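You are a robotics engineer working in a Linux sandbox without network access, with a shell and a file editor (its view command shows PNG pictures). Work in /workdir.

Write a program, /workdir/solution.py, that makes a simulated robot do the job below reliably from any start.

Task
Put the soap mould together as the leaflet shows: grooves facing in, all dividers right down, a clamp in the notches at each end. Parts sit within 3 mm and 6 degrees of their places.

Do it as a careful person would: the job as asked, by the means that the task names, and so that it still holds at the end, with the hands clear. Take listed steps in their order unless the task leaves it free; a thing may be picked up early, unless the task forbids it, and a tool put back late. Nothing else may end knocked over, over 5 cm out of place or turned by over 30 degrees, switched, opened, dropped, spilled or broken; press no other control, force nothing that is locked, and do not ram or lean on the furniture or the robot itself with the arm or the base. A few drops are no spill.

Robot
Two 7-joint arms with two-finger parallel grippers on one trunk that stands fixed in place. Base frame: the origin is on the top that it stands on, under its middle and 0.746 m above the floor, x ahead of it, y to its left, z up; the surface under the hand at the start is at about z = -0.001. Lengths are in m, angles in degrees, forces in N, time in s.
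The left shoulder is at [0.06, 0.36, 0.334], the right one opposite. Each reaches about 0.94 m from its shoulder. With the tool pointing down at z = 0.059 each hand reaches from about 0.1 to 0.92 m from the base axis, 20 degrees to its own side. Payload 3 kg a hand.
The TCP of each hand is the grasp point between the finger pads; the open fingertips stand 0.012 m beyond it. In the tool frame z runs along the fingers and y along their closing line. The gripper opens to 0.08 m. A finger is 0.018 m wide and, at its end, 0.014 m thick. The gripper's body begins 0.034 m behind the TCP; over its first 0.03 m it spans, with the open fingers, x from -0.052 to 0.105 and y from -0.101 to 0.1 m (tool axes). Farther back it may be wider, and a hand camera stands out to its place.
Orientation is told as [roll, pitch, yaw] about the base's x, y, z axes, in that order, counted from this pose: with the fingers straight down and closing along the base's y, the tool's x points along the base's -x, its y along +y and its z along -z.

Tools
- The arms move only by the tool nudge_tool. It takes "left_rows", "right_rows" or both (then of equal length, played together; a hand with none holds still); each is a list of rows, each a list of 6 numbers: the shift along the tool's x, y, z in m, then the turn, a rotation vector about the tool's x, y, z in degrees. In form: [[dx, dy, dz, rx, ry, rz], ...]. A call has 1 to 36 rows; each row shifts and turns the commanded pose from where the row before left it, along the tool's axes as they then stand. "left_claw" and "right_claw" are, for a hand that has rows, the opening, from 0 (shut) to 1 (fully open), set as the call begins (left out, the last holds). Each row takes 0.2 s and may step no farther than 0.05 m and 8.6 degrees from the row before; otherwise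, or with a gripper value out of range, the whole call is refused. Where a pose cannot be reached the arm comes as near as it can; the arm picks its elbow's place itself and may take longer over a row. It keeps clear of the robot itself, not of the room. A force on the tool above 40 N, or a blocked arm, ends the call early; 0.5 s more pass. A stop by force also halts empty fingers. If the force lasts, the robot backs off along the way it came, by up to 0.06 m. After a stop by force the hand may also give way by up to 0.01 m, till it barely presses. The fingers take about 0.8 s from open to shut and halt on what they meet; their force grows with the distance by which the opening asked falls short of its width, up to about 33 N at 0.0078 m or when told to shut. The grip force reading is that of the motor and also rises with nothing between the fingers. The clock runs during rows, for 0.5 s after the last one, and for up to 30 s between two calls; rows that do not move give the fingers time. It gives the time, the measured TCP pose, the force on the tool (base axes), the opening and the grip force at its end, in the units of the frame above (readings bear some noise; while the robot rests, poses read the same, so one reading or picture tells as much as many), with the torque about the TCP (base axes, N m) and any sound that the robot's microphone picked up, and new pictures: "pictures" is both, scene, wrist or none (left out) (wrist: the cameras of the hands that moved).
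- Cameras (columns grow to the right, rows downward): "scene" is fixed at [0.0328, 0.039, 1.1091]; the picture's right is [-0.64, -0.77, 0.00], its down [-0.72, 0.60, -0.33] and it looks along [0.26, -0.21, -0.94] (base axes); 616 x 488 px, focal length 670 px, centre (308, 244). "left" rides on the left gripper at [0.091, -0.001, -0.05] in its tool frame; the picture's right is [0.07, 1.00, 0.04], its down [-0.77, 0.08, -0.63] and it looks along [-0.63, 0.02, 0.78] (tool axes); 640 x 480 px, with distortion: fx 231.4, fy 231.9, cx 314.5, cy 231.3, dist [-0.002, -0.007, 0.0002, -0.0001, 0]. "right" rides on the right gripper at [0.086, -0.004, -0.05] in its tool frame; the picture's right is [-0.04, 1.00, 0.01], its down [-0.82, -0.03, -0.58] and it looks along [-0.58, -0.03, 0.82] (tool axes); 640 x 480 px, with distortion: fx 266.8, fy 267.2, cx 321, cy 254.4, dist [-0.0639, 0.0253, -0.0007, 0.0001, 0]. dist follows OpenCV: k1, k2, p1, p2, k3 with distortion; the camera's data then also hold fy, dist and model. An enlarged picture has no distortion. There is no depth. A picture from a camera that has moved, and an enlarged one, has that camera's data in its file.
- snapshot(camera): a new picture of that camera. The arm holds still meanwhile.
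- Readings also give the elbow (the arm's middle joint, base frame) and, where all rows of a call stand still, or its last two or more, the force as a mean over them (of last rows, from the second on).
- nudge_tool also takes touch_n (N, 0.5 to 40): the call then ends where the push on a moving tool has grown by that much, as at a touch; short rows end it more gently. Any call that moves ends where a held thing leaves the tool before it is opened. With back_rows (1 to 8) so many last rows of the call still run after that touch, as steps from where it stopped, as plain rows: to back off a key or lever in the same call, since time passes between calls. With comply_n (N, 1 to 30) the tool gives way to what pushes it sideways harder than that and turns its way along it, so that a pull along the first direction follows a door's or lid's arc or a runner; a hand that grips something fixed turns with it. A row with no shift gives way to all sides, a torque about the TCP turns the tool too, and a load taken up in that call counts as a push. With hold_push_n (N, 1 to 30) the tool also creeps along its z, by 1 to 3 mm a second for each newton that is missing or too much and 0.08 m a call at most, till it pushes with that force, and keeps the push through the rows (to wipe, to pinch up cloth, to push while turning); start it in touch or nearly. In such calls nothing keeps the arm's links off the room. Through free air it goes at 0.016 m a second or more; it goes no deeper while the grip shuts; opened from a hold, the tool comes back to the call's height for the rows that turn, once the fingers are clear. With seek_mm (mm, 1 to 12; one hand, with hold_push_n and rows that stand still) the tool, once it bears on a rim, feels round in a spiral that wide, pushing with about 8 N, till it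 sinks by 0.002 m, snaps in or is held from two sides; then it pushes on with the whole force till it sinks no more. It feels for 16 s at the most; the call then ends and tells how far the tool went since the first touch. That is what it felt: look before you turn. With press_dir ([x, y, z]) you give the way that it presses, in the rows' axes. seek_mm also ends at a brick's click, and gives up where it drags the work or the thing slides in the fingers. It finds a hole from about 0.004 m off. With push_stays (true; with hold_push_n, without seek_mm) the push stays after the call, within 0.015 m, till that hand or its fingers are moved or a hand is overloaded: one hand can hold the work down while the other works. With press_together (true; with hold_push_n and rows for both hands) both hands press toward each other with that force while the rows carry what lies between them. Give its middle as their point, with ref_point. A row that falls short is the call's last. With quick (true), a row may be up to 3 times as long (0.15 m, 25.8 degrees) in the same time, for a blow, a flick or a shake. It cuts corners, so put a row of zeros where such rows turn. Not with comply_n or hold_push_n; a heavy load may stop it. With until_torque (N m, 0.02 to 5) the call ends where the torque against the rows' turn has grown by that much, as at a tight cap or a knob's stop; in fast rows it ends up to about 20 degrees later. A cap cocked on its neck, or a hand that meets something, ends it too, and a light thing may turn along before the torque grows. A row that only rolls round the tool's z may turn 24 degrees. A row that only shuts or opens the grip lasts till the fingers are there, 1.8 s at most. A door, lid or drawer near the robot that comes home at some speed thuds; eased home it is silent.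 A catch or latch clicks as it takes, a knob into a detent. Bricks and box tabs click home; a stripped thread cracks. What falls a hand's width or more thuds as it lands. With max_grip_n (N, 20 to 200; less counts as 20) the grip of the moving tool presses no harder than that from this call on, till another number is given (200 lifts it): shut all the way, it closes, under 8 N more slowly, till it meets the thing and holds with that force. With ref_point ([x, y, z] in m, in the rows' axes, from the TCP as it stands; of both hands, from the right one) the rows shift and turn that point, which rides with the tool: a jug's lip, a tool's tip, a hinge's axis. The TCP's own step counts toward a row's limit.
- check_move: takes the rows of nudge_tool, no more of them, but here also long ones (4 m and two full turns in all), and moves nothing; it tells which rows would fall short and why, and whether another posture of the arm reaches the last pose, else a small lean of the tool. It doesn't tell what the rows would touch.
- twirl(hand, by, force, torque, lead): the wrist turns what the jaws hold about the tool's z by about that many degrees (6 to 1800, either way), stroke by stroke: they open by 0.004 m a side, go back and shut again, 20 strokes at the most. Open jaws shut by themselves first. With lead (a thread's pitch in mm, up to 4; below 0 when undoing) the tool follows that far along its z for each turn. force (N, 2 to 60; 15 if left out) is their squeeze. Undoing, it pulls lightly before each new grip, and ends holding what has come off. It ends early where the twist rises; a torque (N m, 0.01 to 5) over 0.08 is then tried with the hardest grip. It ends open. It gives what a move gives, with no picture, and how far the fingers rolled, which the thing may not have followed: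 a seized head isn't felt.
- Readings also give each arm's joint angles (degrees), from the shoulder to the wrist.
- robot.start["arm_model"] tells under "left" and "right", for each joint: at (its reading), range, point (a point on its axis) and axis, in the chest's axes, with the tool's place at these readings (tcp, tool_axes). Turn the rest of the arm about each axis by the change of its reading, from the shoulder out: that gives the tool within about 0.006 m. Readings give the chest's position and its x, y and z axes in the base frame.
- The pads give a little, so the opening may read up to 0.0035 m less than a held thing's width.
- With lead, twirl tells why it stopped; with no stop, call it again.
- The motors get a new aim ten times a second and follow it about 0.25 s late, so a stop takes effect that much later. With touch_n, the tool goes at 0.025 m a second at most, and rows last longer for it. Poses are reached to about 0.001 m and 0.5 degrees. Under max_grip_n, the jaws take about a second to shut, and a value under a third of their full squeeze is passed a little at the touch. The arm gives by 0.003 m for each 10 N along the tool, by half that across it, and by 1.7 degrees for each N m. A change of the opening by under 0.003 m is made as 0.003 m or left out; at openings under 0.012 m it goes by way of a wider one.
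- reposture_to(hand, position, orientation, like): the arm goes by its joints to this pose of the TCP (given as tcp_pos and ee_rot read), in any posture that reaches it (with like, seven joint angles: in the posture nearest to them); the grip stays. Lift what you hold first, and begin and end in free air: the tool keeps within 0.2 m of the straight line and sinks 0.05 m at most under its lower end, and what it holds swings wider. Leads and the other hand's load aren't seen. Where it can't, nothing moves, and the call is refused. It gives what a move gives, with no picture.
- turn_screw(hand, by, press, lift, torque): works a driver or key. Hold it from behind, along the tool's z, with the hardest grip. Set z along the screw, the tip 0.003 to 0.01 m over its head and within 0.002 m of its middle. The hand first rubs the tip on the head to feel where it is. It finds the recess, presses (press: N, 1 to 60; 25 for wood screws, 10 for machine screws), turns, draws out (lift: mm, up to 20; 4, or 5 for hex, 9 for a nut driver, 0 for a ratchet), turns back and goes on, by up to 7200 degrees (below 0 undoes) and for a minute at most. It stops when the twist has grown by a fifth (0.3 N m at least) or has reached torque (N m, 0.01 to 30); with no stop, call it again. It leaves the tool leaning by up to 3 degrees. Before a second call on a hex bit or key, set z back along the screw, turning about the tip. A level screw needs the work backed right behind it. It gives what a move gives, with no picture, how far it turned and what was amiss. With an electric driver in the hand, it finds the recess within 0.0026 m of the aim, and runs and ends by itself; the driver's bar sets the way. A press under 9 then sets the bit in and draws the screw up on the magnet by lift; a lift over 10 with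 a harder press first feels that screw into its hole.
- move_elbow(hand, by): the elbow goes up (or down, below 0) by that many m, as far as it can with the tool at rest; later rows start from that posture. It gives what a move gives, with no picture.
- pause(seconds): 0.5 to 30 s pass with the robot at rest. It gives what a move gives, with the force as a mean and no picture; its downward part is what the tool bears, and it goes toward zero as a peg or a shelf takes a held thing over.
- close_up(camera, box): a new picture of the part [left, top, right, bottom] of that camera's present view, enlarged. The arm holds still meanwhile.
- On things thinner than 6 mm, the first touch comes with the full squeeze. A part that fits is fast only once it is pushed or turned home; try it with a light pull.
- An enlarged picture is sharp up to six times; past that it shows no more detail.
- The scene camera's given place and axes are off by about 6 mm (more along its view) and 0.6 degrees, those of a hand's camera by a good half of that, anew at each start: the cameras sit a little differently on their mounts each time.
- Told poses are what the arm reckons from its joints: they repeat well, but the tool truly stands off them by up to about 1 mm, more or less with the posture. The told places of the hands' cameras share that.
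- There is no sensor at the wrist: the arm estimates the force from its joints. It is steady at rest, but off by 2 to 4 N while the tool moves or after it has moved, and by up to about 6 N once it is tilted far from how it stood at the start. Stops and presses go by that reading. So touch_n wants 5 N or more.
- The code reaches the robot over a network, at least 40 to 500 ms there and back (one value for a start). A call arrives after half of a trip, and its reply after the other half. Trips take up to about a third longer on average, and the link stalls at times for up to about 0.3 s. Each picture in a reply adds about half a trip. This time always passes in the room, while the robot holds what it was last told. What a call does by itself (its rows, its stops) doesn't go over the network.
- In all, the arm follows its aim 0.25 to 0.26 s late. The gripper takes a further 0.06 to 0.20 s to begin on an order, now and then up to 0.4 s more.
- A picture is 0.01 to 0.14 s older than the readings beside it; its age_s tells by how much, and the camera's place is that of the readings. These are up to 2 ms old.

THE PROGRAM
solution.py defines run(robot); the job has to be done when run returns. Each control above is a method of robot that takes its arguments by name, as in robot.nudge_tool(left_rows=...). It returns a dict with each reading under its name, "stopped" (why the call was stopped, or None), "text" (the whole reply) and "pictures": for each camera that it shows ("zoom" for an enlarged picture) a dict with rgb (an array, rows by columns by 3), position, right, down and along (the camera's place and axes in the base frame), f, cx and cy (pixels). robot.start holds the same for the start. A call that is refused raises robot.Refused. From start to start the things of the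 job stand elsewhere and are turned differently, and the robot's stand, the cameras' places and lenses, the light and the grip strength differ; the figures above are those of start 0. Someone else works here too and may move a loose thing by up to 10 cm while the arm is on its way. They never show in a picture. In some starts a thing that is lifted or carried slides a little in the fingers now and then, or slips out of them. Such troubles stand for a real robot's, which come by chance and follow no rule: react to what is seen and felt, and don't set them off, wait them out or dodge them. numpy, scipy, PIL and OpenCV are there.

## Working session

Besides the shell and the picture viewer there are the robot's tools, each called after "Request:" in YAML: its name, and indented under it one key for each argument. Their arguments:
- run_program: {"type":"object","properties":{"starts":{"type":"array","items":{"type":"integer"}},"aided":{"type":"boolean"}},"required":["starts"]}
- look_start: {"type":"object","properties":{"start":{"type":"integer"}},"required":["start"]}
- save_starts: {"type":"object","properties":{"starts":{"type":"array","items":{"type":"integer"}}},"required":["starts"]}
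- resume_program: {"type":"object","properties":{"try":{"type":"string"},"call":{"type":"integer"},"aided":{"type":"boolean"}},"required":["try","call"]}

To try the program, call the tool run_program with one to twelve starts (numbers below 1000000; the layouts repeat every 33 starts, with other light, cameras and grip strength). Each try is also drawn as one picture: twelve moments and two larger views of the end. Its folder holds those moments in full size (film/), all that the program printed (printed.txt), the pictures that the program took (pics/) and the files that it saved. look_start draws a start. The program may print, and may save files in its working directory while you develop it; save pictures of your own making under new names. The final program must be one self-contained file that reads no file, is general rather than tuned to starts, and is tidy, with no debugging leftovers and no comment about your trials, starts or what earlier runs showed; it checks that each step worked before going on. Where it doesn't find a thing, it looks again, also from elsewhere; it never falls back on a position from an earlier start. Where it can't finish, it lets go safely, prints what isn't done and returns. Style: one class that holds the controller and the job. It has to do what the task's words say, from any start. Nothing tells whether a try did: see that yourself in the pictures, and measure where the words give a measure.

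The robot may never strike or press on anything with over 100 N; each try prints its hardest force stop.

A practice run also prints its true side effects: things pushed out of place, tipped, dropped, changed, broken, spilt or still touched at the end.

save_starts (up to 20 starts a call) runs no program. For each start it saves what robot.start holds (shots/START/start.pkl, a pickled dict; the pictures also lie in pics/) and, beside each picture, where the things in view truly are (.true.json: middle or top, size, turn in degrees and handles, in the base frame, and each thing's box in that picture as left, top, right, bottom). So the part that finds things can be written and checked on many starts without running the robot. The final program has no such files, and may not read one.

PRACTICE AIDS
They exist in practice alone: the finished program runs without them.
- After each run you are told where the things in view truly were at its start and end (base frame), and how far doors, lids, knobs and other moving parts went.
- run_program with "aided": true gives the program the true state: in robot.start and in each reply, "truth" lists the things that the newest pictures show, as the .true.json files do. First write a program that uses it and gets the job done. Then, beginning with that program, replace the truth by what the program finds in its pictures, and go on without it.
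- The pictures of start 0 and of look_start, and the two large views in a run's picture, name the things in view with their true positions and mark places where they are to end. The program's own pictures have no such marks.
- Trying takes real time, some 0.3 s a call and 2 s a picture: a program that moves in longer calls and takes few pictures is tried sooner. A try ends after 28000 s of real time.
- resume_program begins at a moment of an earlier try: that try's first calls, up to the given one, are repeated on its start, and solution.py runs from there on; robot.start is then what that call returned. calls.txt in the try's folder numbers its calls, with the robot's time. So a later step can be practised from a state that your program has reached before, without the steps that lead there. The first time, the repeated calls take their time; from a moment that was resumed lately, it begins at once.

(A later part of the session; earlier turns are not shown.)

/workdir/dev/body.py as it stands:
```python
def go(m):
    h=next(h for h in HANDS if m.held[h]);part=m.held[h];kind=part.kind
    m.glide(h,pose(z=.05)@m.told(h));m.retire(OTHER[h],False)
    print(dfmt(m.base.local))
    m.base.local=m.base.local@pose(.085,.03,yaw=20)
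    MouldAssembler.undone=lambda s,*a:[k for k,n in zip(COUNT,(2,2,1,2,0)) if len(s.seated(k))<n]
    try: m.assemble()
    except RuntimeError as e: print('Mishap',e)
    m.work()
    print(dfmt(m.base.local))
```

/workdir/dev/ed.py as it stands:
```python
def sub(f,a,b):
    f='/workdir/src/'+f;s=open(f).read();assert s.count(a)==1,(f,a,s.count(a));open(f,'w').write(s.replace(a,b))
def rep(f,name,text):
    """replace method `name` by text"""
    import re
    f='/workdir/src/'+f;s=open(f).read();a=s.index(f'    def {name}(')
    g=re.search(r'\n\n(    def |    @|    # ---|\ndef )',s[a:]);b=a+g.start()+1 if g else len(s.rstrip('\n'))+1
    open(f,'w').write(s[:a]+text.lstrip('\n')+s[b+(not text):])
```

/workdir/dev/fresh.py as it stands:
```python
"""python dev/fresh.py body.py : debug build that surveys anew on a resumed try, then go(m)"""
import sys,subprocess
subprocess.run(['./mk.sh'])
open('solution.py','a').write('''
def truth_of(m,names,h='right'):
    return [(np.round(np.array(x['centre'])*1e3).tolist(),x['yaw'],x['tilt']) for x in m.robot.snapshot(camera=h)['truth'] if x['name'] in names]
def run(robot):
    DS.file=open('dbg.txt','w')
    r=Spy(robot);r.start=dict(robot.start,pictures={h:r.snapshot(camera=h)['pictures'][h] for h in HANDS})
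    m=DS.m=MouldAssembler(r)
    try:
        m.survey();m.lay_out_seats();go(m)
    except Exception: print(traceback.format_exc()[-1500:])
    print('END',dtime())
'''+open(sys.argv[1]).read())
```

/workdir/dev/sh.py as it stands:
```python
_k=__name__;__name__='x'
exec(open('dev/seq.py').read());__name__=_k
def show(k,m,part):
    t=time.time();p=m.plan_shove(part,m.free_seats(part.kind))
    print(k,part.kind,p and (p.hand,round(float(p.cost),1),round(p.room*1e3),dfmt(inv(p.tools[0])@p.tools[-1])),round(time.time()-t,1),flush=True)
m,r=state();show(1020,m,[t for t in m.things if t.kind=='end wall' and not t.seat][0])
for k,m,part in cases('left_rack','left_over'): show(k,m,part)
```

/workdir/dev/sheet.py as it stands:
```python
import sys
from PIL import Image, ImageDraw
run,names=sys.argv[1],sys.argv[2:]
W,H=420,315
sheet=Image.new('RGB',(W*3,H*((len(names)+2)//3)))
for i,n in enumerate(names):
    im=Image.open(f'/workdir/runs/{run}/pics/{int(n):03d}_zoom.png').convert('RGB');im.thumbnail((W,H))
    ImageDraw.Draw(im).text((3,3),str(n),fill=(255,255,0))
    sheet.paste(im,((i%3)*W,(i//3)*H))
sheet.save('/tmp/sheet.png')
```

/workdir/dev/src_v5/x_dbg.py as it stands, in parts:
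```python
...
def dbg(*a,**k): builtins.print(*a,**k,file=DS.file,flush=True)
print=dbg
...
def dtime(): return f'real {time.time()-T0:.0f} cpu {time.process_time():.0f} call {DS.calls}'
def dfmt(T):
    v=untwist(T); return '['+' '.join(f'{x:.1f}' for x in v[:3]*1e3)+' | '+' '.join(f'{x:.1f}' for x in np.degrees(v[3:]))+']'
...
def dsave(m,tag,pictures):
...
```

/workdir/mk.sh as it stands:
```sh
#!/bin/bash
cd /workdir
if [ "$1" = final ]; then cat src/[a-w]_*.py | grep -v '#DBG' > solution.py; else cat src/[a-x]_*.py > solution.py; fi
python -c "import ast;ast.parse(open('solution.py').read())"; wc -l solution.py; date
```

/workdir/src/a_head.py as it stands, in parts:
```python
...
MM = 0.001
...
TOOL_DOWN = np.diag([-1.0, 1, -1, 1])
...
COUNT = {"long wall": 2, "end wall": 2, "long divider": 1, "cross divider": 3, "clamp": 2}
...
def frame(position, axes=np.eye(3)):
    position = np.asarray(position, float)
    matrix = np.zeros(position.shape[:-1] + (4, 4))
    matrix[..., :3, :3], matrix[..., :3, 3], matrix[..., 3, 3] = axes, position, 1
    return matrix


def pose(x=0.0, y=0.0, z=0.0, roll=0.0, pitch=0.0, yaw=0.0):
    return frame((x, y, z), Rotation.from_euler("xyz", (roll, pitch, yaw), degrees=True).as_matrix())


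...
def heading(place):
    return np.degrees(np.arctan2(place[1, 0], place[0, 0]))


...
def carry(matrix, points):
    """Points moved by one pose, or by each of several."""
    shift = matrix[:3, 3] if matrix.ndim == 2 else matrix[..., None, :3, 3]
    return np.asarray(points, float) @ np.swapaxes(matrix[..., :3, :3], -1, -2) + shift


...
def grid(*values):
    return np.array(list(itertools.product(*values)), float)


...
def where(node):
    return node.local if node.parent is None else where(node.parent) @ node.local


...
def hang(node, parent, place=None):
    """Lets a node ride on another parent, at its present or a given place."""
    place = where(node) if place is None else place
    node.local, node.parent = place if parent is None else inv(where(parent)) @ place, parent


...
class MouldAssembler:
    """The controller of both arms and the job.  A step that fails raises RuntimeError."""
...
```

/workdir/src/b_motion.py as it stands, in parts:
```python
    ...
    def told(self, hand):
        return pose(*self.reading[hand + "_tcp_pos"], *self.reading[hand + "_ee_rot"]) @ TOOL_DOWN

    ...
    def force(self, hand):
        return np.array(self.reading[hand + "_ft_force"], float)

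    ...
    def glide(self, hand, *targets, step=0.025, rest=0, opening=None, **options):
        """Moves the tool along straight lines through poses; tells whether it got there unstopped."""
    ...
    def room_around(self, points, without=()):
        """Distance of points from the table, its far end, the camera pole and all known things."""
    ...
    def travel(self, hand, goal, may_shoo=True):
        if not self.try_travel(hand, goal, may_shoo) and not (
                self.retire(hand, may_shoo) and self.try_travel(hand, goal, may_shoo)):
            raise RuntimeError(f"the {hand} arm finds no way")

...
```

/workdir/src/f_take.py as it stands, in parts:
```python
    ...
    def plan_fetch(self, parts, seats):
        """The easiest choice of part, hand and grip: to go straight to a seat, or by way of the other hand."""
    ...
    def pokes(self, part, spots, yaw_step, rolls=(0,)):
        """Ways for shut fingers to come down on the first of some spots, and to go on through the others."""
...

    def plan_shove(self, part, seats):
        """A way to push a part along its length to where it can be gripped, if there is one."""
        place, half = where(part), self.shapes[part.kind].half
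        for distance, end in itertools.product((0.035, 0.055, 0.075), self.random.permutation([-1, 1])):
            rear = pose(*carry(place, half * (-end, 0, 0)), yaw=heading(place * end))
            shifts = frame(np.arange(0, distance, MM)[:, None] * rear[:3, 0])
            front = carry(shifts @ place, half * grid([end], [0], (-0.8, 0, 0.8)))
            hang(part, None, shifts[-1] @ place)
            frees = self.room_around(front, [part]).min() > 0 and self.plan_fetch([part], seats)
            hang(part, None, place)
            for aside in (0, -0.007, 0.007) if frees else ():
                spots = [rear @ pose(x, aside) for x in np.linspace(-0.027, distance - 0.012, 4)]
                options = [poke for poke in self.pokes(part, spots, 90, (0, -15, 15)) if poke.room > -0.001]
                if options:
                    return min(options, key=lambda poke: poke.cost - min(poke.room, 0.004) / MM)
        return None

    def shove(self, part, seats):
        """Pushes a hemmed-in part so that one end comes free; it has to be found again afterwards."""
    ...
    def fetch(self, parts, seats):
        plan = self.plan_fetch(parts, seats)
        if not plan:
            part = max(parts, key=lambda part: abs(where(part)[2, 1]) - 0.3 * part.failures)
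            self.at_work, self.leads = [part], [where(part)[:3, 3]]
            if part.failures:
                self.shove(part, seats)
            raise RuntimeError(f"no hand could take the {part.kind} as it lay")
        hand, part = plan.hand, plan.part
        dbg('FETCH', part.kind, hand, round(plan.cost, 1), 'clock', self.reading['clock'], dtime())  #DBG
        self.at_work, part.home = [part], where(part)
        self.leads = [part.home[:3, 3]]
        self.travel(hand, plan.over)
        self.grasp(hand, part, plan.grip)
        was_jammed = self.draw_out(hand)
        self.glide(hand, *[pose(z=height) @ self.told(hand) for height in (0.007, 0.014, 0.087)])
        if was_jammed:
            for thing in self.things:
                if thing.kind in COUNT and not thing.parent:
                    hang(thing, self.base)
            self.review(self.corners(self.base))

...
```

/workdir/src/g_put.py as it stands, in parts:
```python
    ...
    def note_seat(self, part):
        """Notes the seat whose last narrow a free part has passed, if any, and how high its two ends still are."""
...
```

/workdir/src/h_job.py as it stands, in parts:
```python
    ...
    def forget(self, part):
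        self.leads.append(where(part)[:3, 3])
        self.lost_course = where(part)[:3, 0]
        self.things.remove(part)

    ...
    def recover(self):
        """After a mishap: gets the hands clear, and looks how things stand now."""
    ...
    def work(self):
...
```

Request:
run_program:
  starts: [129,131,134,141,148,150]
  aided: true

```text
start 129: the program ran to its end; ended at 1336 s after 737 calls; force stops 1, the hardest at 62 N; side effects: none; picture: runs/046_start129/film.png
truly, at the start (base frame, m): soap mould base middle [0.305, 0.041, 0.011], turned -83.0 degrees; long wall middle [0.287, 0.35, 0.026], turned 104.0 degrees; end wall middle [0.3, -0.124, 0.022], turned 6.0 degrees; mould clamp middle [0.322, -0.321, 0.015], turned 85.0 degrees; long wall middle [0.231, 0.341, 0.026], turned -84.0 degrees; end wall middle [0.304, -0.162, 0.022], turned -174.0 degrees; mould clamp middle [0.339, -0.419, 0.01], turned -168.0 degrees; long divider middle [0.327, 0.332, 0.026], turned -79.0 degrees; cross divider middle [0.307, -0.197, 0.026], turned 6.0 degrees; cross divider middle [0.311, -0.231, 0.026], turned 6.0 degrees; cross divider middle [0.314, -0.265, 0.026], turned 6.0 degrees; mould leaflet middle [0.54, 0.078, 0.124], turned -84.0 degrees; carboy pump middle [0.927, 0.083, 0.253], slid to -0.0 (shut 0.0, open 0.03); mould parts board middle [0.309, 0.053, 0.002], turned -84.0 degrees
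truly, at the end (base frame, m): soap mould base middle [0.304, 0.04, 0.011], turned -83.0 degrees; long wall middle [0.368, 0.048, 0.037], turned 97.0 degrees; end wall middle [0.315, -0.052, 0.041], turned 7.0 degrees; mould clamp middle [0.318, -0.071, 0.053], turned -83.0 degrees; long wall middle [0.241, 0.031, 0.037], turned -83.0 degrees; end wall middle [0.292, 0.132, 0.041], turned -173.0 degrees; mould clamp middle [0.29, 0.15, 0.053], turned 97.0 degrees; long divider middle [0.304, 0.04, 0.045], turned 97.0 degrees; cross divider middle [0.298, 0.084, 0.045], turned -173.0 degrees; cross divider middle [0.309, -0.005, 0.045], turned -173.0 degrees; cross divider middle [0.304, 0.04, 0.045], turned -173.0 degrees
truly, parts that move: carboy pump slides from 0 (shut) to 30 (open) mm: -0 at the start, -0 to -0 on the way, -0 at the end

start 131: the program ran to its end; ended at 1053 s after 803 calls; force stops 0; side effects: none; picture: runs/046_start131/film.png
truly, at the start (base frame, m): soap mould base middle [0.331, -0.058, 0.013], turned -91.0 degrees; long wall middle [0.298, 0.248, 0.028], turned 99.0 degrees; end wall middle [0.342, -0.23, 0.024], turned 9.0 degrees; mould clamp middle [0.352, -0.409, 0.017], turned -79.0 degrees; long wall middle [0.25, 0.241, 0.028], turned -81.0 degrees; end wall middle [0.348, -0.268, 0.024], turned -171.0 degrees; mould clamp middle [0.381, -0.511, 0.012], turned -40.0 degrees; long divider middle [0.353, 0.247, 0.029], turned -81.0 degrees; cross divider middle [0.353, -0.304, 0.029], turned 9.0 degrees; cross divider middle [0.359, -0.338, 0.029], turned 9.0 degrees; cross divider middle [0.364, -0.373, 0.029], turned 9.0 degrees; mould leaflet middle [0.572, -0.013, 0.126], turned -81.0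 degrees; mould parts board middle [0.343, -0.048, 0.004], turned -81.0 degrees; carboy pump middle [0.954, 0.011, 0.255], slid to -0.0 (shut 0.0, open 0.03)
truly, at the end (base frame, m): soap mould base middle [0.331, -0.058, 0.013], turned -91.0 degrees; long wall middle [0.396, -0.059, 0.039], turned 89.0 degrees; end wall middle [0.329, -0.153, 0.043], turned -1.0 degrees; mould clamp middle [0.329, -0.171, 0.056], turned -91.0 degrees; long wall middle [0.266, -0.056, 0.039], turned -91.0 degrees; end wall middle [0.333, 0.036, 0.043], turned 179.0 degrees; mould clamp middle [0.333, 0.057, 0.056], turned -91.0 degrees; long divider middle [0.331, -0.058, 0.048], turned -91.0 degrees; cross divider middle [0.33, -0.104, 0.048], turned -1.0 degrees; cross divider middle [0.332, -0.012, 0.048], turned -1.0 degrees; cross divider middle [0.331, -0.057, 0.048], turned -1.0 degrees
truly, parts that move: carboy pump slides from 0 (shut) to 30 (open) mm: -0 at the start, -0 to -0 on the way, -0 at the end

start 134: the program ran to its end; ended at 1016 s after 671 calls; force stops 0; side effects: none; picture: runs/046_start134/film.png
truly, at the start (base frame, m): soap mould base middle [0.329, -0.147, 0.017], turned -75.0 degrees; long wall middle [0.276, 0.145, 0.032], turned 103.0 degrees; end wall middle [0.358, -0.328, 0.028], turned 13.0 degrees; mould clamp middle [0.428, -0.508, 0.021], turned 98.0 degrees; long wall middle [0.228, 0.134, 0.032], turned -77.0 degrees; end wall middle [0.367, -0.366, 0.028], turned -167.0 degrees; mould clamp middle [0.375, -0.602, 0.01], turned 66.0 degrees; long divider middle [0.331, 0.148, 0.032], turned -77.0 degrees; cross divider middle [0.375, -0.401, 0.032], turned 13.0 degrees; cross divider middle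 [0.383, -0.435, 0.032], turned 13.0 degrees; cross divider middle [0.392, -0.469, 0.032], turned 13.0 degrees; mould leaflet middle [0.572, -0.093, 0.129], turned -77.0 degrees; mould parts board middle [0.345, -0.147, 0.008], turned -77.0 degrees; carboy pump middle [0.968, -0.051, 0.259], slid to -0.0 (shut 0.0, open 0.03)
truly, at the end (base frame, m): soap mould base middle [0.329, -0.147, 0.017], turned -75.0 degrees; long wall middle [0.392, -0.129, 0.043], turned 105.0 degrees; end wall middle [0.305, -0.055, 0.047], turned -165.0 degrees; mould clamp middle [0.358, -0.256, 0.06], turned 105.0 degrees; long wall middle [0.265, -0.163, 0.043], turned -75.0 degrees; end wall middle [0.354, -0.238, 0.047], turned 15.0 degrees; mould clamp middle [0.299, -0.036, 0.06], turned -75.0 degrees; long divider middle [0.329, -0.146, 0.052], turned -75.0 degrees; cross divider middle [0.329, -0.146, 0.052], turned 15.0 degrees; cross divider middle [0.341, -0.19, 0.052], turned 15.0 degrees; cross divider middle [0.317, -0.102, 0.052], turned 15.0 degrees
truly, parts that move: carboy pump slides from 0 (shut) to 30 (open) mm: -0 at the start, -0 to -0 on the way, -0 at the end

start 141: the program ran to its end; ended at 1062 s after 753 calls; force stops 0; side effects: none; picture: runs/046_start141/film.png
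truly, at the start (base frame, m): soap mould base middle [0.278, -0.093, 0.013], turned -37.0 degrees; long wall middle [0.361, 0.189, 0.028], turned 80.0 degrees; end wall middle [0.251, -0.29, 0.024], turned -10.0 degrees; mould clamp middle [0.231, -0.481, 0.017], turned -109.0 degrees; long wall middle [0.313, 0.197, 0.028], turned -100.0 degrees; end wall middle [0.244, -0.329, 0.024], turned 170.0 degrees; mould clamp middle [0.165, -0.554, 0.012], turned -35.0 degrees; long divider middle [0.415, 0.17, 0.029], turned -100.0 degrees; cross divider middle [0.238, -0.365, 0.029], turned -10.0 degrees; cross divider middle [0.232, -0.4, 0.029], turned -10.0 degrees; cross divider middle [0.227, -0.435, 0.029], turned -10.0 degrees; mould leaflet middle [0.539, -0.152, 0.125], turned -100.0 degrees; carboy pump middle [0.906, -0.264, 0.254], slid to -0.0 (shut 0.0, open 0.03); mould parts board middle [0.311, -0.114, 0.004], turned -100.0 degrees
truly, at the end (base frame, m): soap mould base middle [0.278, -0.093, 0.013], turned -37.0 degrees; long wall middle [0.318, -0.04, 0.04], turned 143.0 degrees; end wall middle [0.355, -0.152, 0.044], turned 53.0 degrees; mould clamp middle [0.185, -0.022, 0.057], turned -38.0 degrees; long wall middle [0.238, -0.147, 0.04], turned -37.0 degrees; end wall middle [0.201, -0.035, 0.044], turned -127.0 degrees; mould clamp middle [0.37, -0.164, 0.057], turned 143.0 degrees; long divider middle [0.278, -0.094, 0.049], turned 143.0 degrees; cross divider middle [0.278, -0.094, 0.049], turned 53.0 degrees; cross divider middle [0.24, -0.065, 0.049], turned 53.0 degrees; cross divider middle [0.315, -0.122, 0.049], turned -127.0 degrees; lantern button middle [0.711, -0.721, 0.156], slid to -0.0 (shut 0.0, open 0.005); rechargeable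 lantern middle [0.763, -0.733, 0.222], turned -102.0 degrees
truly, parts that move: carboy pump slides from 0 (shut) to 30 (open) mm: -0 at the start, -0 to -0 on the way, -0 at the end; lantern button slides from 0 (shut) to 5 (open) mm: -0 at the start, -0 to -0 on the way, -0 at the end; emergency lamp crank turns from 0 (shut) to 360 (open) degrees: 0 at the start, 0 to 0 on the way, 0 at the end

start 148: the program ran to its end; ended at 1002 s after 730 calls; force stops 0; side effects: none; picture: runs/046_start148/film.png
truly, at the start (base frame, m): soap mould base middle [0.292, -0.034, 0.015], turned -171.0 degrees; long wall middle [0.27, 0.291, 0.031], turned 98.0 degrees; end wall middle [0.312, -0.2, 0.027], turned 8.0 degrees; mould clamp middle [0.352, -0.387, 0.02], turned 92.0 degrees; long wall middle [0.221, 0.284, 0.031], turned -82.0 degrees; end wall middle [0.318, -0.239, 0.027], turned -172.0 degrees; mould clamp middle [0.355, -0.495, 0.015], turned -115.0 degrees; long divider middle [0.328, 0.29, 0.032], turned -82.0 degrees; cross divider middle [0.323, -0.276, 0.032], turned 8.0 degrees; cross divider middle [0.328, -0.311, 0.032], turned 8.0 degrees; cross divider middle [0.334, -0.346, 0.032], turned 8.0 degrees; carboy pump middle [0.925, 0.031, 0.257], slid to -0.0 (shut 0.0, open 0.03); mould leaflet middle [0.544, 0.02, 0.128], turned -82.0 degrees
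truly, at the end (base frame, m): soap mould base middle [0.292, -0.034, 0.015], turned -171.0 degrees; long wall middle [0.281, 0.032, 0.042], turned -171.0 degrees; end wall middle [0.196, -0.049, 0.045], turned -81.0 degrees; mould clamp middle [0.407, -0.015, 0.06], turned 9.0 degrees; long wall middle [0.302, -0.1, 0.042], turned 9.0 degrees; end wall middle [0.387, -0.018, 0.047], turned 99.0 degrees; mould clamp middle [0.176, -0.053, 0.058], turned 9.0 degrees; long divider middle [0.291, -0.034, 0.051], turned 9.0 degrees; cross divider middle [0.338, -0.026, 0.051], turned 99.0 degrees; cross divider middle [0.245, -0.041, 0.05], turned -81.0 degrees; cross divider middle [0.291, -0.034, 0.051], turned 99.0 degrees
truly, parts that move: carboy pump slides from 0 (shut) to 30 (open) mm: -0 at the start, -0 to -0 on the way, -0 at the end

start 150: the program ran to its end; ended at 2072 s after 1233 calls; force stops 0; side effects: none; picture: runs/046_start150/film.png
truly, at the start (base frame, m): soap mould base middle [0.262, -0.075, 0.014], turned -91.0 degrees; long wall middle [0.278, 0.239, 0.028], turned 89.0 degrees; end wall middle [0.241, -0.241, 0.024], turned 0.0 degrees; mould clamp middle [0.259, -0.429, 0.018], turned 101.0 degrees; end wall middle [0.24, -0.28, 0.024], turned 179.0 degrees; mould clamp middle [0.236, -0.537, 0.012], turned -151.0 degrees; long divider middle [0.333, 0.228, 0.029], turned -91.0 degrees; cross divider middle [0.24, -0.316, 0.029], turned -1.0 degrees; cross divider middle [0.239, -0.351, 0.029], turned -1.0 degrees; cross divider middle [0.239, -0.386, 0.029], turned -1.0 degrees; mould leaflet middle [0.505, -0.066, 0.126], turned -91.0 degrees; carboy pump middle [0.892, -0.113, 0.255], slid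 to -0.0 (shut 0.0, open 0.03); mould parts board middle [0.273, -0.062, 0.005], turned -91.0 degrees
truly, at the end (base frame, m): soap mould base middle [0.262, -0.075, 0.014], turned -91.0 degrees; long wall middle [0.327, -0.077, 0.04], turned 89.0 degrees; end wall middle [0.259, -0.17, 0.044], turned -1.0 degrees; mould clamp middle [0.259, -0.43, 0.018], turned 101.0 degrees; long wall middle [0.196, -0.074, 0.04], turned -91.0 degrees; end wall middle [0.264, 0.019, 0.044], turned 179.0 degrees; mould clamp middle [0.236, -0.538, 0.012], turned -151.0 degrees; long divider middle [0.262, -0.075, 0.049], turned -92.0 degrees; cross divider middle [0.263, -0.03, 0.049], turned -1.0 degrees; cross divider middle [0.26, -0.121, 0.049], turned 179.0 degrees; cross divider middle [0.233, -0.394, 0.017], turned 17.0 degrees
truly, parts that move: carboy pump slides from 0 (shut) to 30 (open) mm: -0 at the start, -0 to -0 on the way, -0 at the end; lantern button slides from 0 (shut) to 5 (open) mm: -0 at the start, -0 to -0 on the way, -0 at the end
```

```bash
cd /workdir && for d in runs/046_*; do echo "== $d"; grep -E "^(Mishap|SHOVE|  short|END|Not done|The mould|PRESS|!!|  File|\w*Error)" $d/dbg.txt | grep -v REFUSED | sed 's/np.float64//; s/real.*call/call/' | cut -c1-150; done
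```

```text
== runs/046_start129
!! 107 nudge_tool stopped in row 12 (left hand): the force on the tool passed its limit at 62 N (the readings are from after the stop) (hand on the ot
!! 109 nudge_tool None | ['heard: thud']
Mishap: TOPPLED long wall
Mishap: TOPPLED end wall
Mishap: the cross divider is not where it was
Mishap: TOPPLED cross divider
END call 737 OK [1.3 0. ]
== runs/046_start131
Mishap: TOPPLED long wall
!! 191 nudge_tool stopped in row 5 (right hand): the held thing left the tool; the commanded pose is now the measured one | ['stopped in row 5 (right 
Mishap: the long wall has slipped out of the fingers
Mishap: TOPPLED end wall
!! 546 nudge_tool None | ['left hand out of reach, approached as far as the arm can: row 2 (row 2: the arm is stretched; short by 0.009 m and 4.0 degr
!! 547 nudge_tool None | ['left hand out of reach, approached as far as the arm can: row 2 (row 2: the arm is stretched; short by 0.004 m and 1.0 degr
!! 550 nudge_tool None | ['left hand out of reach, approached as far as the arm can: row 1 (row 1: the arm is stretched; short by 0.017 m and 0.0 degr
Mishap: TOPPLED cross divider
END call 803 OK [1.7 0.1]
== runs/046_start134
Mishap: TOPPLED long wall
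Mishap: TOPPLED end wall
Mishap: TOPPLED cross divider
END call 671 OK [1.7 0.2]
== runs/046_start141
Mishap: TOPPLED long wall
Mishap: TOPPLED end wall
Mishap: TOPPLED cross divider
END call 753 OK [1.1 0.7]
== runs/046_start148
Mishap: TOPPLED long wall
Mishap: TOPPLED end wall
!! 509 nudge_tool None | ['left hand out of reach, approached as far as the arm can: row 3 (row 3: the arm is stretched; short by 0.007 m and 3.0 degr
!! 510 nudge_tool None | ['left hand out of reach, approached as far as the arm can: row 3 (row 3: the arm is stretched; short by 0.004 m and 0.0 degr
!! 512 nudge_tool None | ['left hand out of reach, approached as far as the arm can: row 2 (row 2: the arm is stretched; short by 0.008 m and 0.0 degr
!! 513 nudge_tool None | ['left hand out of reach, approached as far as the arm can: row 1 (row 1: the arm is stretched; short by 0.017 m and 0.0 degr
Mishap: TOPPLED cross divider
END call 730 OK [1. 1.]
== runs/046_start150
Mishap: TOPPLED long wall
Mishap: TOPPLED end wall
Mishap: TOPPLED cross divider
Mishap: no hand could take the cross divider as it lay
SHOVE cross divider None call 594
Mishap: no hand could take the cross divider as it lay
SHOVE cross divider None call 623
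Mishap: no hand could take the cross divider as it lay
SHOVE cross divider None call 654
Mishap: no hand could take the cross divider as it lay
SHOVE cross divider None call 684
Mishap: no hand could take the cross divider as it lay
SHOVE cross divider None call 716
Mishap: no hand could take the cross divider as it lay
SHOVE cross divider None call 748
Mishap: no hand could take the cross divider as it lay
SHOVE cross divider None call 778
Mishap: no hand could take the cross divider as it lay
SHOVE cross divider None call 811
Mishap: no hand could take the cross divider as it lay
SHOVE cross divider None call 845
Mishap: no hand could take the cross divider as it lay
SHOVE cross divider None call 881
Mishap: no hand could take the cross divider as it lay
SHOVE cross divider None call 910
Mishap: no hand could take the cross divider as it lay
SHOVE cross divider None call 942
Mishap: no hand could take the cross divider as it lay
SHOVE cross divider None call 975
Mishap: no hand could take the cross divider as it lay
SHOVE cross divider None call 1006
Mishap: no hand could take the cross divider as it lay
SHOVE cross divider None call 1040
Mishap: no hand could take the cross divider as it lay
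SHOVE cross divider None call 1071
Mishap: no hand could take the cross divider as it lay
SHOVE cross divider None call 1102
Mishap: no hand could take the cross divider as it lay
SHOVE cross divider None call 1137
Mishap: no hand could take the cross divider as it lay
SHOVE cross divider None call 1169
Mishap: no hand could take the cross divider as it lay
SHOVE cross divider None call 1200
Mishap: no hand could take the cross divider as it lay
SHOVE cross divider None call 1231
Mishap: no hand could take the cross divider as it lay
END call 1233 BAD [[1.0, 0.0], [1.0, 0.0], [1.0, 0.0], [1.0, 0.0], [0.0, 1.0], [1.0, 0.0], [45.0, 0.0], [1.0, 0.0], [471.0, 12.0], [244.0, 12.0]] [471
```

```bash
cd /workdir && grep -n -B8 "^!! 107" runs/046_start129/dbg.txt | cut -c1-260; sed -n 100,112p runs/046_start129/calls.txt | tr '\n' ';'; echo; grep -A8 "TOPPLED cross" runs/046_start150/dbg.txt | cut -c1-200; ls runs/046_start150/pics | grep png | awk -F_ '$1>=575 && $1<=640 {printf "%s ", $1}'
```

```text
38-  grip [0.0 0.0 18.4 | -31.3 -0.0 177.3] 0 short [0.2 -0.3 -0.1 | 0.2 0.2 0.1]
39-  width 0.0112 0.0114 22.6 [0.4, 0.3, 1.4]
40-  pull 1.4 [ -1.1  -3.3 -12. ]
41-  pull 1.4 [  1.2   1.7 -10.2]
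42-  pull 1.4 [ -0.9 -16.6   5.8]
43-  pull 1.4 [-0.2 -2.1 -0.9]
44-  pull 1.4 [-0.8 -1.4 -0.2]
45-update 3 6 base:83/1302 long w:85/50 end wa:83/116 end wa:87/14 long d:67/47 cross :93/2
46:!! 107 nudge_tool stopped in row 12 (left hand): the force on the tool passed its limit at 62 N (the readings are from after the stop) (hand on the other arm); the commanded pose is now the measured one | []
100 219.6 s close_up;101 221.7 s reposture_to;102 222.2 s close_up;103 230.7 s reposture_to;104 231.1 s close_up;105 235.0 s reposture_to;106 235.5 s close_up;107 241.3 s nudge_tool;108 243.0 s nudge_tool;109 244.5 s nudge_tool;110 246.1 s nudge_tool;111 247.7 s nudge_tool;112 249.6 s nudge_tool;
Mishap: TOPPLED cross divider
    real 1213 cpu 91 call 531
update 57 6 base:71/266 clamp:70/217 long w:76/124 clamp:71/276 long w:66/40 end wa:85/23
  choose cross divider [-10, -9]
found cross divider 0.32 0.28 137.5 err[100.0 29.9 -114.1 | 120.1 -129.2 -7.4]
  choose cross divider [124, 94]
found cross divider 0.87 0.92 240.0 err[1.2 -0.2 -0.6 | 89.5 0.2 0.6]
update 58 6 base:67/447 end wa:72/160 cross :88/164 long d:77/306 long w:78/470 cross :86/164 long w:79/526 end wa:83/156
Mishap: no hand could take the cross divider as it lay
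583 585 590 592 595 597 599 601 603 605 607 610 614 617 621 624 628 630 633 635 637 639 
```

```bash
cd /workdir && python dev/sheet.py 046_start150 590 592 595 597 599 601
```

```text
(no output)
```

View /tmp/sheet.png

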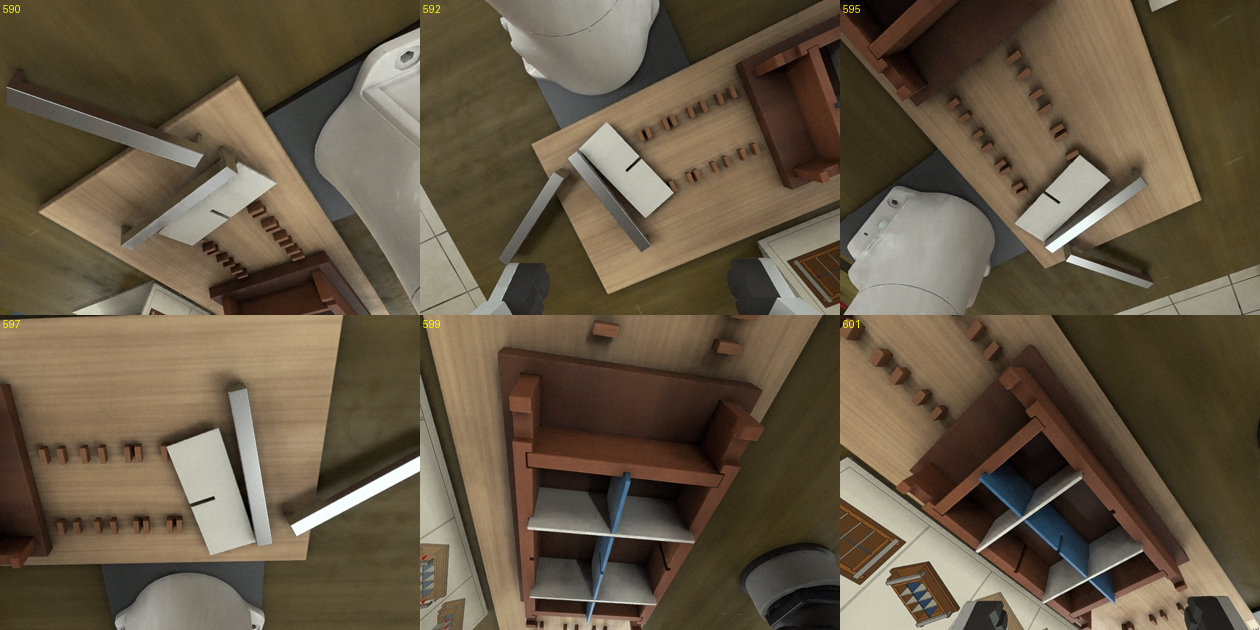

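```bash
cd /workdir && cp -r src dev/src_v6_shove && cat > /tmp/go.py <<'E'
def go(m):
    for t in m.things:
        if t.kind in COUNT: m.note_seat(t)
    m.leads=[np.array([.233,-.394,0])]
    m.recover()
    dsave(m,'state',[])
    for t in m.things: print(t.kind,bool(getattr(t,'seat',None)),dfmt(where(t)))
E
python dev/fresh.py /tmp/go.py; sed -n 528,533p runs/046_start150/calls.txt
```

```text
1791 solution.py
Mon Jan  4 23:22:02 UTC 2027
528 722.7 s nudge_tool
529 724.1 s nudge_tool
530 725.2 s nudge_tool
531 726.0 s nudge_tool
532 727.6 s nudge_tool
533 728.4 s nudge_tool
```

Request:
resume_program:
  try: "046_start150"
  call: 533
  aided: true

```text
start 150: the program ran to its end; ended at 923 s after 107 calls; force stops 0; side effects: none; picture: runs/047_start150/film.png
truly, at the start (base frame, m): soap mould base middle [0.262, -0.075, 0.014], turned -91.0 degrees; long wall middle [0.278, 0.239, 0.028], turned 89.0 degrees; end wall middle [0.241, -0.241, 0.024], turned 0.0 degrees; mould clamp middle [0.259, -0.429, 0.018], turned 101.0 degrees; end wall middle [0.24, -0.28, 0.024], turned 179.0 degrees; mould clamp middle [0.236, -0.537, 0.012], turned -151.0 degrees; long divider middle [0.333, 0.228, 0.029], turned -91.0 degrees; cross divider middle [0.24, -0.316, 0.029], turned -1.0 degrees; cross divider middle [0.239, -0.351, 0.029], turned -1.0 degrees; cross divider middle [0.239, -0.386, 0.029], turned -1.0 degrees; mould leaflet middle [0.505, -0.066, 0.126], turned -91.0 degrees; carboy pump middle [0.892, -0.113, 0.255], slid to -0.0 (shut 0.0, open 0.03); mould parts board middle [0.273, -0.062, 0.005], turned -91.0 degrees
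truly, at the end (base frame, m): soap mould base middle [0.262, -0.075, 0.014], turned -91.0 degrees; long wall middle [0.327, -0.076, 0.04], turned 89.0 degrees; end wall middle [0.239, -0.241, 0.024], turned -1.0 degrees; mould clamp middle [0.259, -0.429, 0.018], turned 101.0 degrees; long wall middle [0.196, -0.074, 0.04], turned -91.0 degrees; end wall middle [0.264, 0.019, 0.044], turned 179.0 degrees; mould clamp middle [0.236, -0.538, 0.012], turned -151.0 degrees; long divider middle [0.261, -0.075, 0.049], turned -92.0 degrees; cross divider middle [0.262, -0.03, 0.049], turned -1.0 degrees; cross divider middle [0.26, -0.121, 0.049], turned 179.0 degrees; cross divider middle [0.231, -0.398, 0.017], turned 14.0 degrees; mould parts board middle [0.273, -0.062, 0.005], turned -91.0 degrees; mould leaflet middle [0.505, -0.066, 0.126], turned -91.0 degrees
truly, parts that move: carboy pump slides from 0 (shut) to 30 (open) mm: -0 at the start, -0 to -0 on the way, -0 at the end; lantern button slides from 0 (shut) to 5 (open) mm: -0 at the start, -0 to -0 on the way, -0 at the end
```

```bash
cd /workdir && tail -14 runs/047_start150/dbg.txt | cut -c1-160; tail -1 runs/047_start150/calls.txt; cp runs/047_start150/d*_state.pkl dev/state150.pkl
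```

```text
update 3 6 base:69/443 end wa:79/152 long w:77/479 long w:78/532 cross :85/164 cross :89/175 end wa:83/159 long d:81/318 cross :79/14
base False [262.6 -74.2 13.3 | -0.0 0.2 -91.3]
leaflet False [483.3 -67.7 126.4 | 23.2 22.6 87.0]
end wall False [239.6 -239.9 23.4 | -0.1 0.0 -1.0]
long wall True [196.6 -73.2 39.5 | 0.1 0.2 -91.4]
long wall True [328.1 -75.5 39.5 | 0.1 -0.1 88.5]
clamp False [236.7 -537.4 11.7 | 4.5 -2.2 119.0]
clamp False [259.7 -429.7 16.8 | 0.6 -2.7 -168.6]
cross divider True [260.9 -120.0 48.3 | -0.1 0.0 -1.0]
cross divider True [262.9 -29.0 48.6 | -0.0 -0.0 179.1]
end wall True [264.8 20.2 43.7 | 0.2 0.6 178.7]
long divider True [261.9 -74.5 48.4 | -0.1 0.3 -91.6]
cross divider False [232.1 -396.8 15.3 | 106.3 9.5 13.6]
END real 945 cpu 46 call 107
640 922.5 s close_up
```

```bash
cd /workdir && python - <<'E'
exec(open('dev/ed.py').read())
rep('f_take.py','plan_shove','''
    def plan_drag(self, part, seats):
        """A way for shut fingers to drag a part by its top to where it can be gripped, if there is one."""
        place, half = where(part), self.shapes[part.kind].half
        core = half * grid(np.linspace(-1, 1, 15), [0], (-0.9, 0, 0.9))
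        top = carry(place, half * (0, 1, abs(place[2, 2]) > 0.5) * np.sign(place[2, :3]))
        for distance, bearing in grid((0.025, 0.05, 0.075), self.random.permutation(range(0, 360, 45))):
            shifts = frame(np.arange(0, distance, MM)[:, None] * pose(yaw=heading(place) + bearing)[:3, 0])
            room = self.room_around(carry(shifts @ place, core), [part]).min(1)
            hang(part, None, shifts[-1] @ place)
            frees = room.min() >= min(0, room[0]) and self.plan_fetch([part], seats)
            hang(part, None, place)
            spots = shifts[np.linspace(0, len(shifts) - 1, 4, dtype=int)] @ pose(*top, yaw=heading(place))
            options = frees and [poke for poke in self.pokes(part, spots, 45) if poke.room > 0]
            if options:
                return min(options, key=lambda poke: poke.cost - min(poke.room, 0.004) / MM)
        return None
''')
rep('f_take.py','shove','''
    def drag(self, part, seats):
        """Slides a hemmed-in part to where it has more room; it has to be found again afterwards."""
        poke = self.plan_drag(part, seats)
        dbg('DRAG', part.kind, poke and (poke.hand, round(poke.cost, 1), dfmt(poke.tools[0] @ TOOL_DOWN), dfmt(poke.tools[-1] @ inv(poke.tools[0]))), dtime())  #DBG
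        if poke:
            hand, stroke = poke.hand, poke.tools[-1] @ inv(poke.tools[0])
            self.travel(hand, poke.over)
            self.glide(hand, rest=1, opening=0)
            self.glide(hand, pose(z=-0.01) @ poke.tools[0], step=0.002, touch_n=5)
            dbg('  touch', dfmt(inv(poke.tools[0]) @ self.told(hand)), self.force(hand))  #DBG
            self.glide(hand, stroke @ self.told(hand), step=0.003, hold_push_n=5)
            dbg('  short', dfmt(inv(poke.tools[-1]) @ self.told(hand)), self.force(hand), self.reading['text'][:300])  #DBG
            self.forget(part)
''')
sub('f_take.py','self.shove(part, seats)','self.drag(part, seats)')
E
sed -i 's/plan_shove/plan_drag/; s/dfmt(inv(p.tools\[0\])@p.tools\[-1\])/dfmt(p.tools[-1]@inv(p.tools[0]))/' dev/sh.py
echo "m,r=state('dev/state150.pkl');show(150,m,[t for t in m.things if t.kind=='cross divider' and not t.seat][0])" >> dev/sh.py
export OPENBLAS_NUM_THREADS=1; python dev/sh.py | cut -c1-70
```

```text
1020 end wall ('left', 1.5, 26, '[-17.9 -16.0 0.0 | 0.0 0.0 -0.0]') 0.
18 end wall ('left', 9.2, 2, '[-16.2 17.7 -0.0 | 0.0 0.0 0.0]') 3.4
31 cross divider ('left', 2.4, 24, '[-0.9 24.0 0.0 | 0.0 0.0 0.0]') 2.
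34 end wall ('left', 0.0, 4, '[-14.3 19.2 -0.0 | 0.0 0.0 0.0]') 1.4
42 end wall None 27.3
66 end wall ('left', 3.5, 9, '[-12.7 20.4 0.0 | 0.0 0.0 -0.0]') 1.4
82 end wall ('left', 0.6, 28, '[1.5 -49.0 0.0 | 0.0 0.0 -0.0]') 5.6
87 cross divider ('left', 3.1, 20, '[-1.1 24.0 0.0 | 0.0 0.0 0.0]') 4.
98 end wall ('left', 1.0, 6, '[-20.7 12.1 0.0 | 0.0 0.0 0.0]') 2.2
114 end wall ('left', 0.0, 9, '[-11.1 -21.3 0.0 | 0.0 0.0 0.0]') 1.3
115 end wall ('left', 0.0, 33, '[21.3 -11.0 0.0 | 0.0 0.0 0.0]') 0.8
122 end wall ('left', 2.3, 21, '[6.6 -23.1 0.0 | 0.0 0.0 -0.0]') 2.9
139 end wall ('left', 0.0, 17, '[2.8 -23.8 0.0 | 0.0 0.0 -0.0]') 2.6
146 end wall ('left', 0.0, 12, '[15.2 -18.6 0.0 | 0.0 0.0 -0.0]') 0.9
184 long wall ('right', 5.4, 6, '[18.4 -15.4 0.0 | 0.0 0.0 -0.0]') 1.2
191 cross divider ('right', 1.6, 13, '[23.9 1.9 0.0 | 0.0 0.0 -0.0]') 
234 end wall ('right', 0.0, 24, '[-23.9 2.3 0.0 | 0.0 0.0 -0.0]') 3.0
324 long divider None 0.0
337 long wall ('left', 0.0, 11, '[16.1 17.8 0.0 | 0.0 0.0 -0.0]') 0.8
374 cross divider ('right', 0.5, 25, '[22.1 -9.4 0.0 | 0.0 0.0 0.0]') 
417 long wall ('right', 0.0, 8, '[23.9 -1.7 0.0 | 0.0 0.0 -0.0]') 1.0
450 end wall ('right', 0.0, 8, '[1.7 23.9 0.0 | 0.0 0.0 -0.0]') 2.8
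150 cross divider ('left', 14.5, 14, '[-20.5 12.5 0.0 | -0.0 0.0 0.0]'
```

```bash
cd /workdir && python - <<'E'
exec(open('dev/ed.py').read())
sub('f_take.py','abs(place[2, 2]) > 0.5)','abs(place[2, 2]) > 0.7)')
E
cat > /tmp/go.py <<'E'
def go(m):
    u=MouldAssembler.undone;MouldAssembler.undone=lambda *a:[k for k in u(*a) if k=='cross divider']
    for t in m.things: t.failures=1
    m.work()
E
python dev/res.py dev/state150.pkl /tmp/go.py
```

```text
1791 solution.py
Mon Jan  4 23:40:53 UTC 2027
```

Request:
resume_program:
  try: "047_start150"
  call: 640
  aided: true

```text
start 150: the program ran to its end; ended at 1531 s after 337 calls; force stops 0; side effects: none; picture: runs/048_start150/film.png
truly, at the start (base frame, m): soap mould base middle [0.262, -0.075, 0.014], turned -91.0 degrees; long wall middle [0.278, 0.239, 0.028], turned 89.0 degrees; end wall middle [0.241, -0.241, 0.024], turned 0.0 degrees; mould clamp middle [0.259, -0.429, 0.018], turned 101.0 degrees; end wall middle [0.24, -0.28, 0.024], turned 179.0 degrees; mould clamp middle [0.236, -0.537, 0.012], turned -151.0 degrees; long divider middle [0.333, 0.228, 0.029], turned -91.0 degrees; cross divider middle [0.24, -0.316, 0.029], turned -1.0 degrees; cross divider middle [0.239, -0.351, 0.029], turned -1.0 degrees; cross divider middle [0.239, -0.386, 0.029], turned -1.0 degrees; mould leaflet middle [0.505, -0.066, 0.126], turned -91.0 degrees; carboy pump middle [0.892, -0.113, 0.255], slid to -0.0 (shut 0.0, open 0.03); mould parts board middle [0.273, -0.062, 0.005], turned -91.0 degrees
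truly, at the end (base frame, m): soap mould base middle [0.262, -0.075, 0.014], turned -91.0 degrees; long wall middle [0.327, -0.076, 0.04], turned 89.0 degrees; end wall middle [0.239, -0.241, 0.024], turned -1.0 degrees; mould clamp middle [0.313, -0.427, 0.018], turned 102.0 degrees; long wall middle [0.196, -0.074, 0.04], turned -91.0 degrees; end wall middle [0.264, 0.019, 0.044], turned 179.0 degrees; mould clamp middle [0.236, -0.538, 0.012], turned -151.0 degrees; long divider middle [0.261, -0.075, 0.049], turned -92.0 degrees; cross divider middle [0.262, -0.03, 0.049], turned -1.0 degrees; cross divider middle [0.26, -0.121, 0.049], turned 179.0 degrees; cross divider middle [0.231, -0.396, 0.017], turned 14.0 degrees
truly, parts that move: carboy pump slides from 0 (shut) to 30 (open) mm: -0 at the start, -0 to -0 on the way, -0 at the end
```

```bash
cd /workdir && grep -v -E "^(update|   m |  choose|    real)" runs/048_start150/dbg.txt | cut -c1-190 | head -50
```

```text
DRAG cross divider ('left', np.float64(14.8), '[236.1 -396.1 27.7 | -2.4 19.9 13.4]', '[-5.6 23.3 0.0 | -0.0 -0.0 0.0]') real 158 cpu 4 call 17
  touch [1.2 -0.7 -5.8 | -0.2 0.0 -0.1] [2.4 1.3 3.3]
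!! 26 nudge_tool None | ["left hand out of reach, approached as far as the arm can: row 5 (row 5: the arm would meet the robot's body; short by 0.002 m and 0.0 degrees)"]
  short [1.7 -12.8 -5.4 | -0.1 -0.1 0.0] [ 1.  -1.2  4.8] clock: 974.4
left_tcp_pos: [0.2338, -0.3852, 0.0334]
left_ee_rot: [0.1, 19.9, 13.5]
left_ft_force: [1.0, -1.2, 4.8]
left_torque: [-0.05, 0.06, 0.0]
left_gripper_width: 0.0
left_grasp_force: 22.0
left_joint angles: [45.9, 77.4, 49.4, 59.4, -33.2, 60.5, 95.6]
left_elbow: [0.238, 0.087, 0.3509]
left ha
Mishap: no hand could take the cross divider as it lay
found clamp 0.73 0.73 276.5 err[-1.2 0.0 -1.0 | 1.4 0.2 -0.3]
found cross divider 0.4 0.39 173.0 err[105.5 79.1 -21.0 | 5.4 -6.4 -90.2]
found cross divider 0.36 0.35 188.0 err[105.6 96.0 -21.1 | 5.4 -6.0 -90.0]
found cross divider 0.34 0.39 174.0 err[105.5 79.1 -21.0 | 5.3 -6.4 -90.2]
found cross divider 0.88 0.88 273.0 err[1.5 -0.2 -0.7 | 4.4 140.6 -106.4]
Mishap: no hand could take the cross divider as it lay
DRAG cross divider ('left', np.float64(14.3), '[234.2 -392.5 28.5 | -21.1 -11.9 -119.7]', '[-20.5 12.4 -0.0 | 0.0 0.0 0.0]') real 294 cpu 18 call 90
!! REFUSED reposture_to it found no way there; nothing moved
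    left [22.0, 0.0, 24.0, 112.0, -33.0, 77.0, -22.0] -> [31.0, 78.0, 68.0, 77.0, -65.0, 53.0, -22.0] other [-1.0, -36.0, -34.0, 146.0, -21.0, 66.0, -21.0] [ 0.234 -0.392  0.109] [229. 240. 
!! REFUSED reposture_to it found no way there; nothing moved
    left [28.0, 38.0, 44.0, 95.0, -48.0, 64.0, -22.0] -> [31.0, 78.0, 68.0, 77.0, -65.0, 53.0, -22.0] other [-1.0, -36.0, -34.0, 146.0, -21.0, 66.0, -21.0] [ 0.234 -0.392  0.109] [128. 106. 
!! REFUSED reposture_to it found no way there; nothing moved
    left [30.0, 56.0, 54.0, 87.0, -54.0, 57.0, -22.0] -> [31.0, 78.0, 68.0, 77.0, -65.0, 53.0, -22.0] other [-1.0, -36.0, -34.0, 146.0, -21.0, 66.0, -21.0] [ 0.234 -0.392  0.109] [62. 55. 50
!! REFUSED reposture_to it found no way there; nothing moved
    left [32.0, 65.0, 58.0, 82.0, -56.0, 53.0, -23.0] -> [31.0, 78.0, 68.0, 77.0, -65.0, 53.0, -22.0] other [-1.0, -36.0, -34.0, 146.0, -21.0, 66.0, -21.0] [ 0.234 -0.392  0.109] [41. 39. 38
!! 101 nudge_tool None | ["left hand out of reach, approached as far as the arm can: row 2 (row 2: the arm would meet the robot's body; short by 0.013 m and 3.0 degrees)"]
!! REFUSED reposture_to it found no way there; nothing moved
    left [24.0, 69.0, 68.0, 84.0, -65.0, 50.0, -21.0] -> [31.0, 78.0, 68.0, 77.0, -65.0, 53.0, -22.0] other [-1.0, -36.0, -34.0, 146.0, -21.0, 66.0, -21.0] [ 0.234 -0.392  0.109] [67. 61. 55
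!! REFUSED reposture_to it found no way there; nothing moved
    left [28.0, 72.0, 66.0, 81.0, -62.0, 50.0, -22.0] -> [31.0, 78.0, 68.0, 77.0, -65.0, 53.0, -22.0] other [-1.0, -36.0, -34.0, 146.0, -21.0, 66.0, -21.0] [ 0.234 -0.392  0.109] [48. 44. 41
!! REFUSED reposture_to it found no way there; nothing moved
    left [30.0, 73.0, 65.0, 80.0, -61.0, 50.0, -23.0] -> [31.0, 78.0, 68.0, 77.0, -65.0, 53.0, -22.0] other [-1.0, -36.0, -34.0, 146.0, -21.0, 66.0, -21.0] [ 0.234 -0.392  0.109] [37. 35. 34
!! REFUSED reposture_to it found no way there; nothing moved
    left [31.0, 74.0, 64.0, 79.0, -60.0, 50.0, -23.0] -> [31.0, 78.0, 68.0, 77.0, -65.0, 53.0, -22.0] other [-1.0, -36.0, -34.0, 146.0, -21.0, 66.0, -21.0] [ 0.234 -0.392  0.109] [32. 31. 30
!! 110 nudge_tool None | ["left hand out of reach, approached as far as the arm can: row 1 (row 1: the arm would meet the robot's body; short by 0.011 m and 1.0 degrees)"]
!! REFUSED reposture_to it found no way there; nothing moved
    left [40.0, 73.0, 68.0, 51.0, -51.0, 66.0, -28.0] -> [31.0, 78.0, 68.0, 77.0, -65.0, 53.0, -22.0] other [-1.0, -36.0, -34.0, 146.0, -21.0, 66.0, -21.0] [ 0.234 -0.392  0.109] [29. 36. 49
!! REFUSED reposture_to it found no way there; nothing moved
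    left [35.0, 76.0, 69.0, 64.0, -59.0, 60.0, -24.0] -> [31.0, 78.0, 68.0, 77.0, -65.0, 53.0, -22.0] other [-1.0, -36.0, -34.0, 146.0, -21.0, 66.0, -21.0] [ 0.234 -0.392  0.109] [57. 52. 48
!! REFUSED reposture_to it found no way there; nothing moved
    left [34.0, 76.0, 67.0, 71.0, -61.0, 56.0, -23.0] -> [31.0, 78.0, 68.0, 77.0, -65.0, 53.0, -22.0] other [-1.0, -36.0, -34.0, 146.0, -21.0, 66.0, -21.0] [ 0.234 -0.392  0.109] [42. 41. 38
!! REFUSED reposture_to it found no way there; nothing moved
    left [33.0, 75.0, 65.0, 74.0, -59.0, 53.0, -23.0] -> [31.0, 78.0, 68.0, 77.0, -65.0, 53.0, -22.0] other [-1.0, -36.0, -34.0, 146.0, -21.0, 66.0, -21.0] [ 0.234 -0.392  0.109] [35. 34. 33
!! 123 nudge_tool None | ["left hand out of reach, approached as far as the arm can: row 1 (row 1: the arm would meet the robot's body; short by 0.011 m and 1.0 degrees)"]
  touch [-28.3 7.7 -81.0 | -0.2 -0.1 -0.5] [2.8 0.4 0.3]
!! 127 nudge_tool None | ["left hand out of reach, approached as far as the arm can: row 1 (row 1: the arm would meet the robot's body; short by 0.002 m and 0.0 degrees)"]
```

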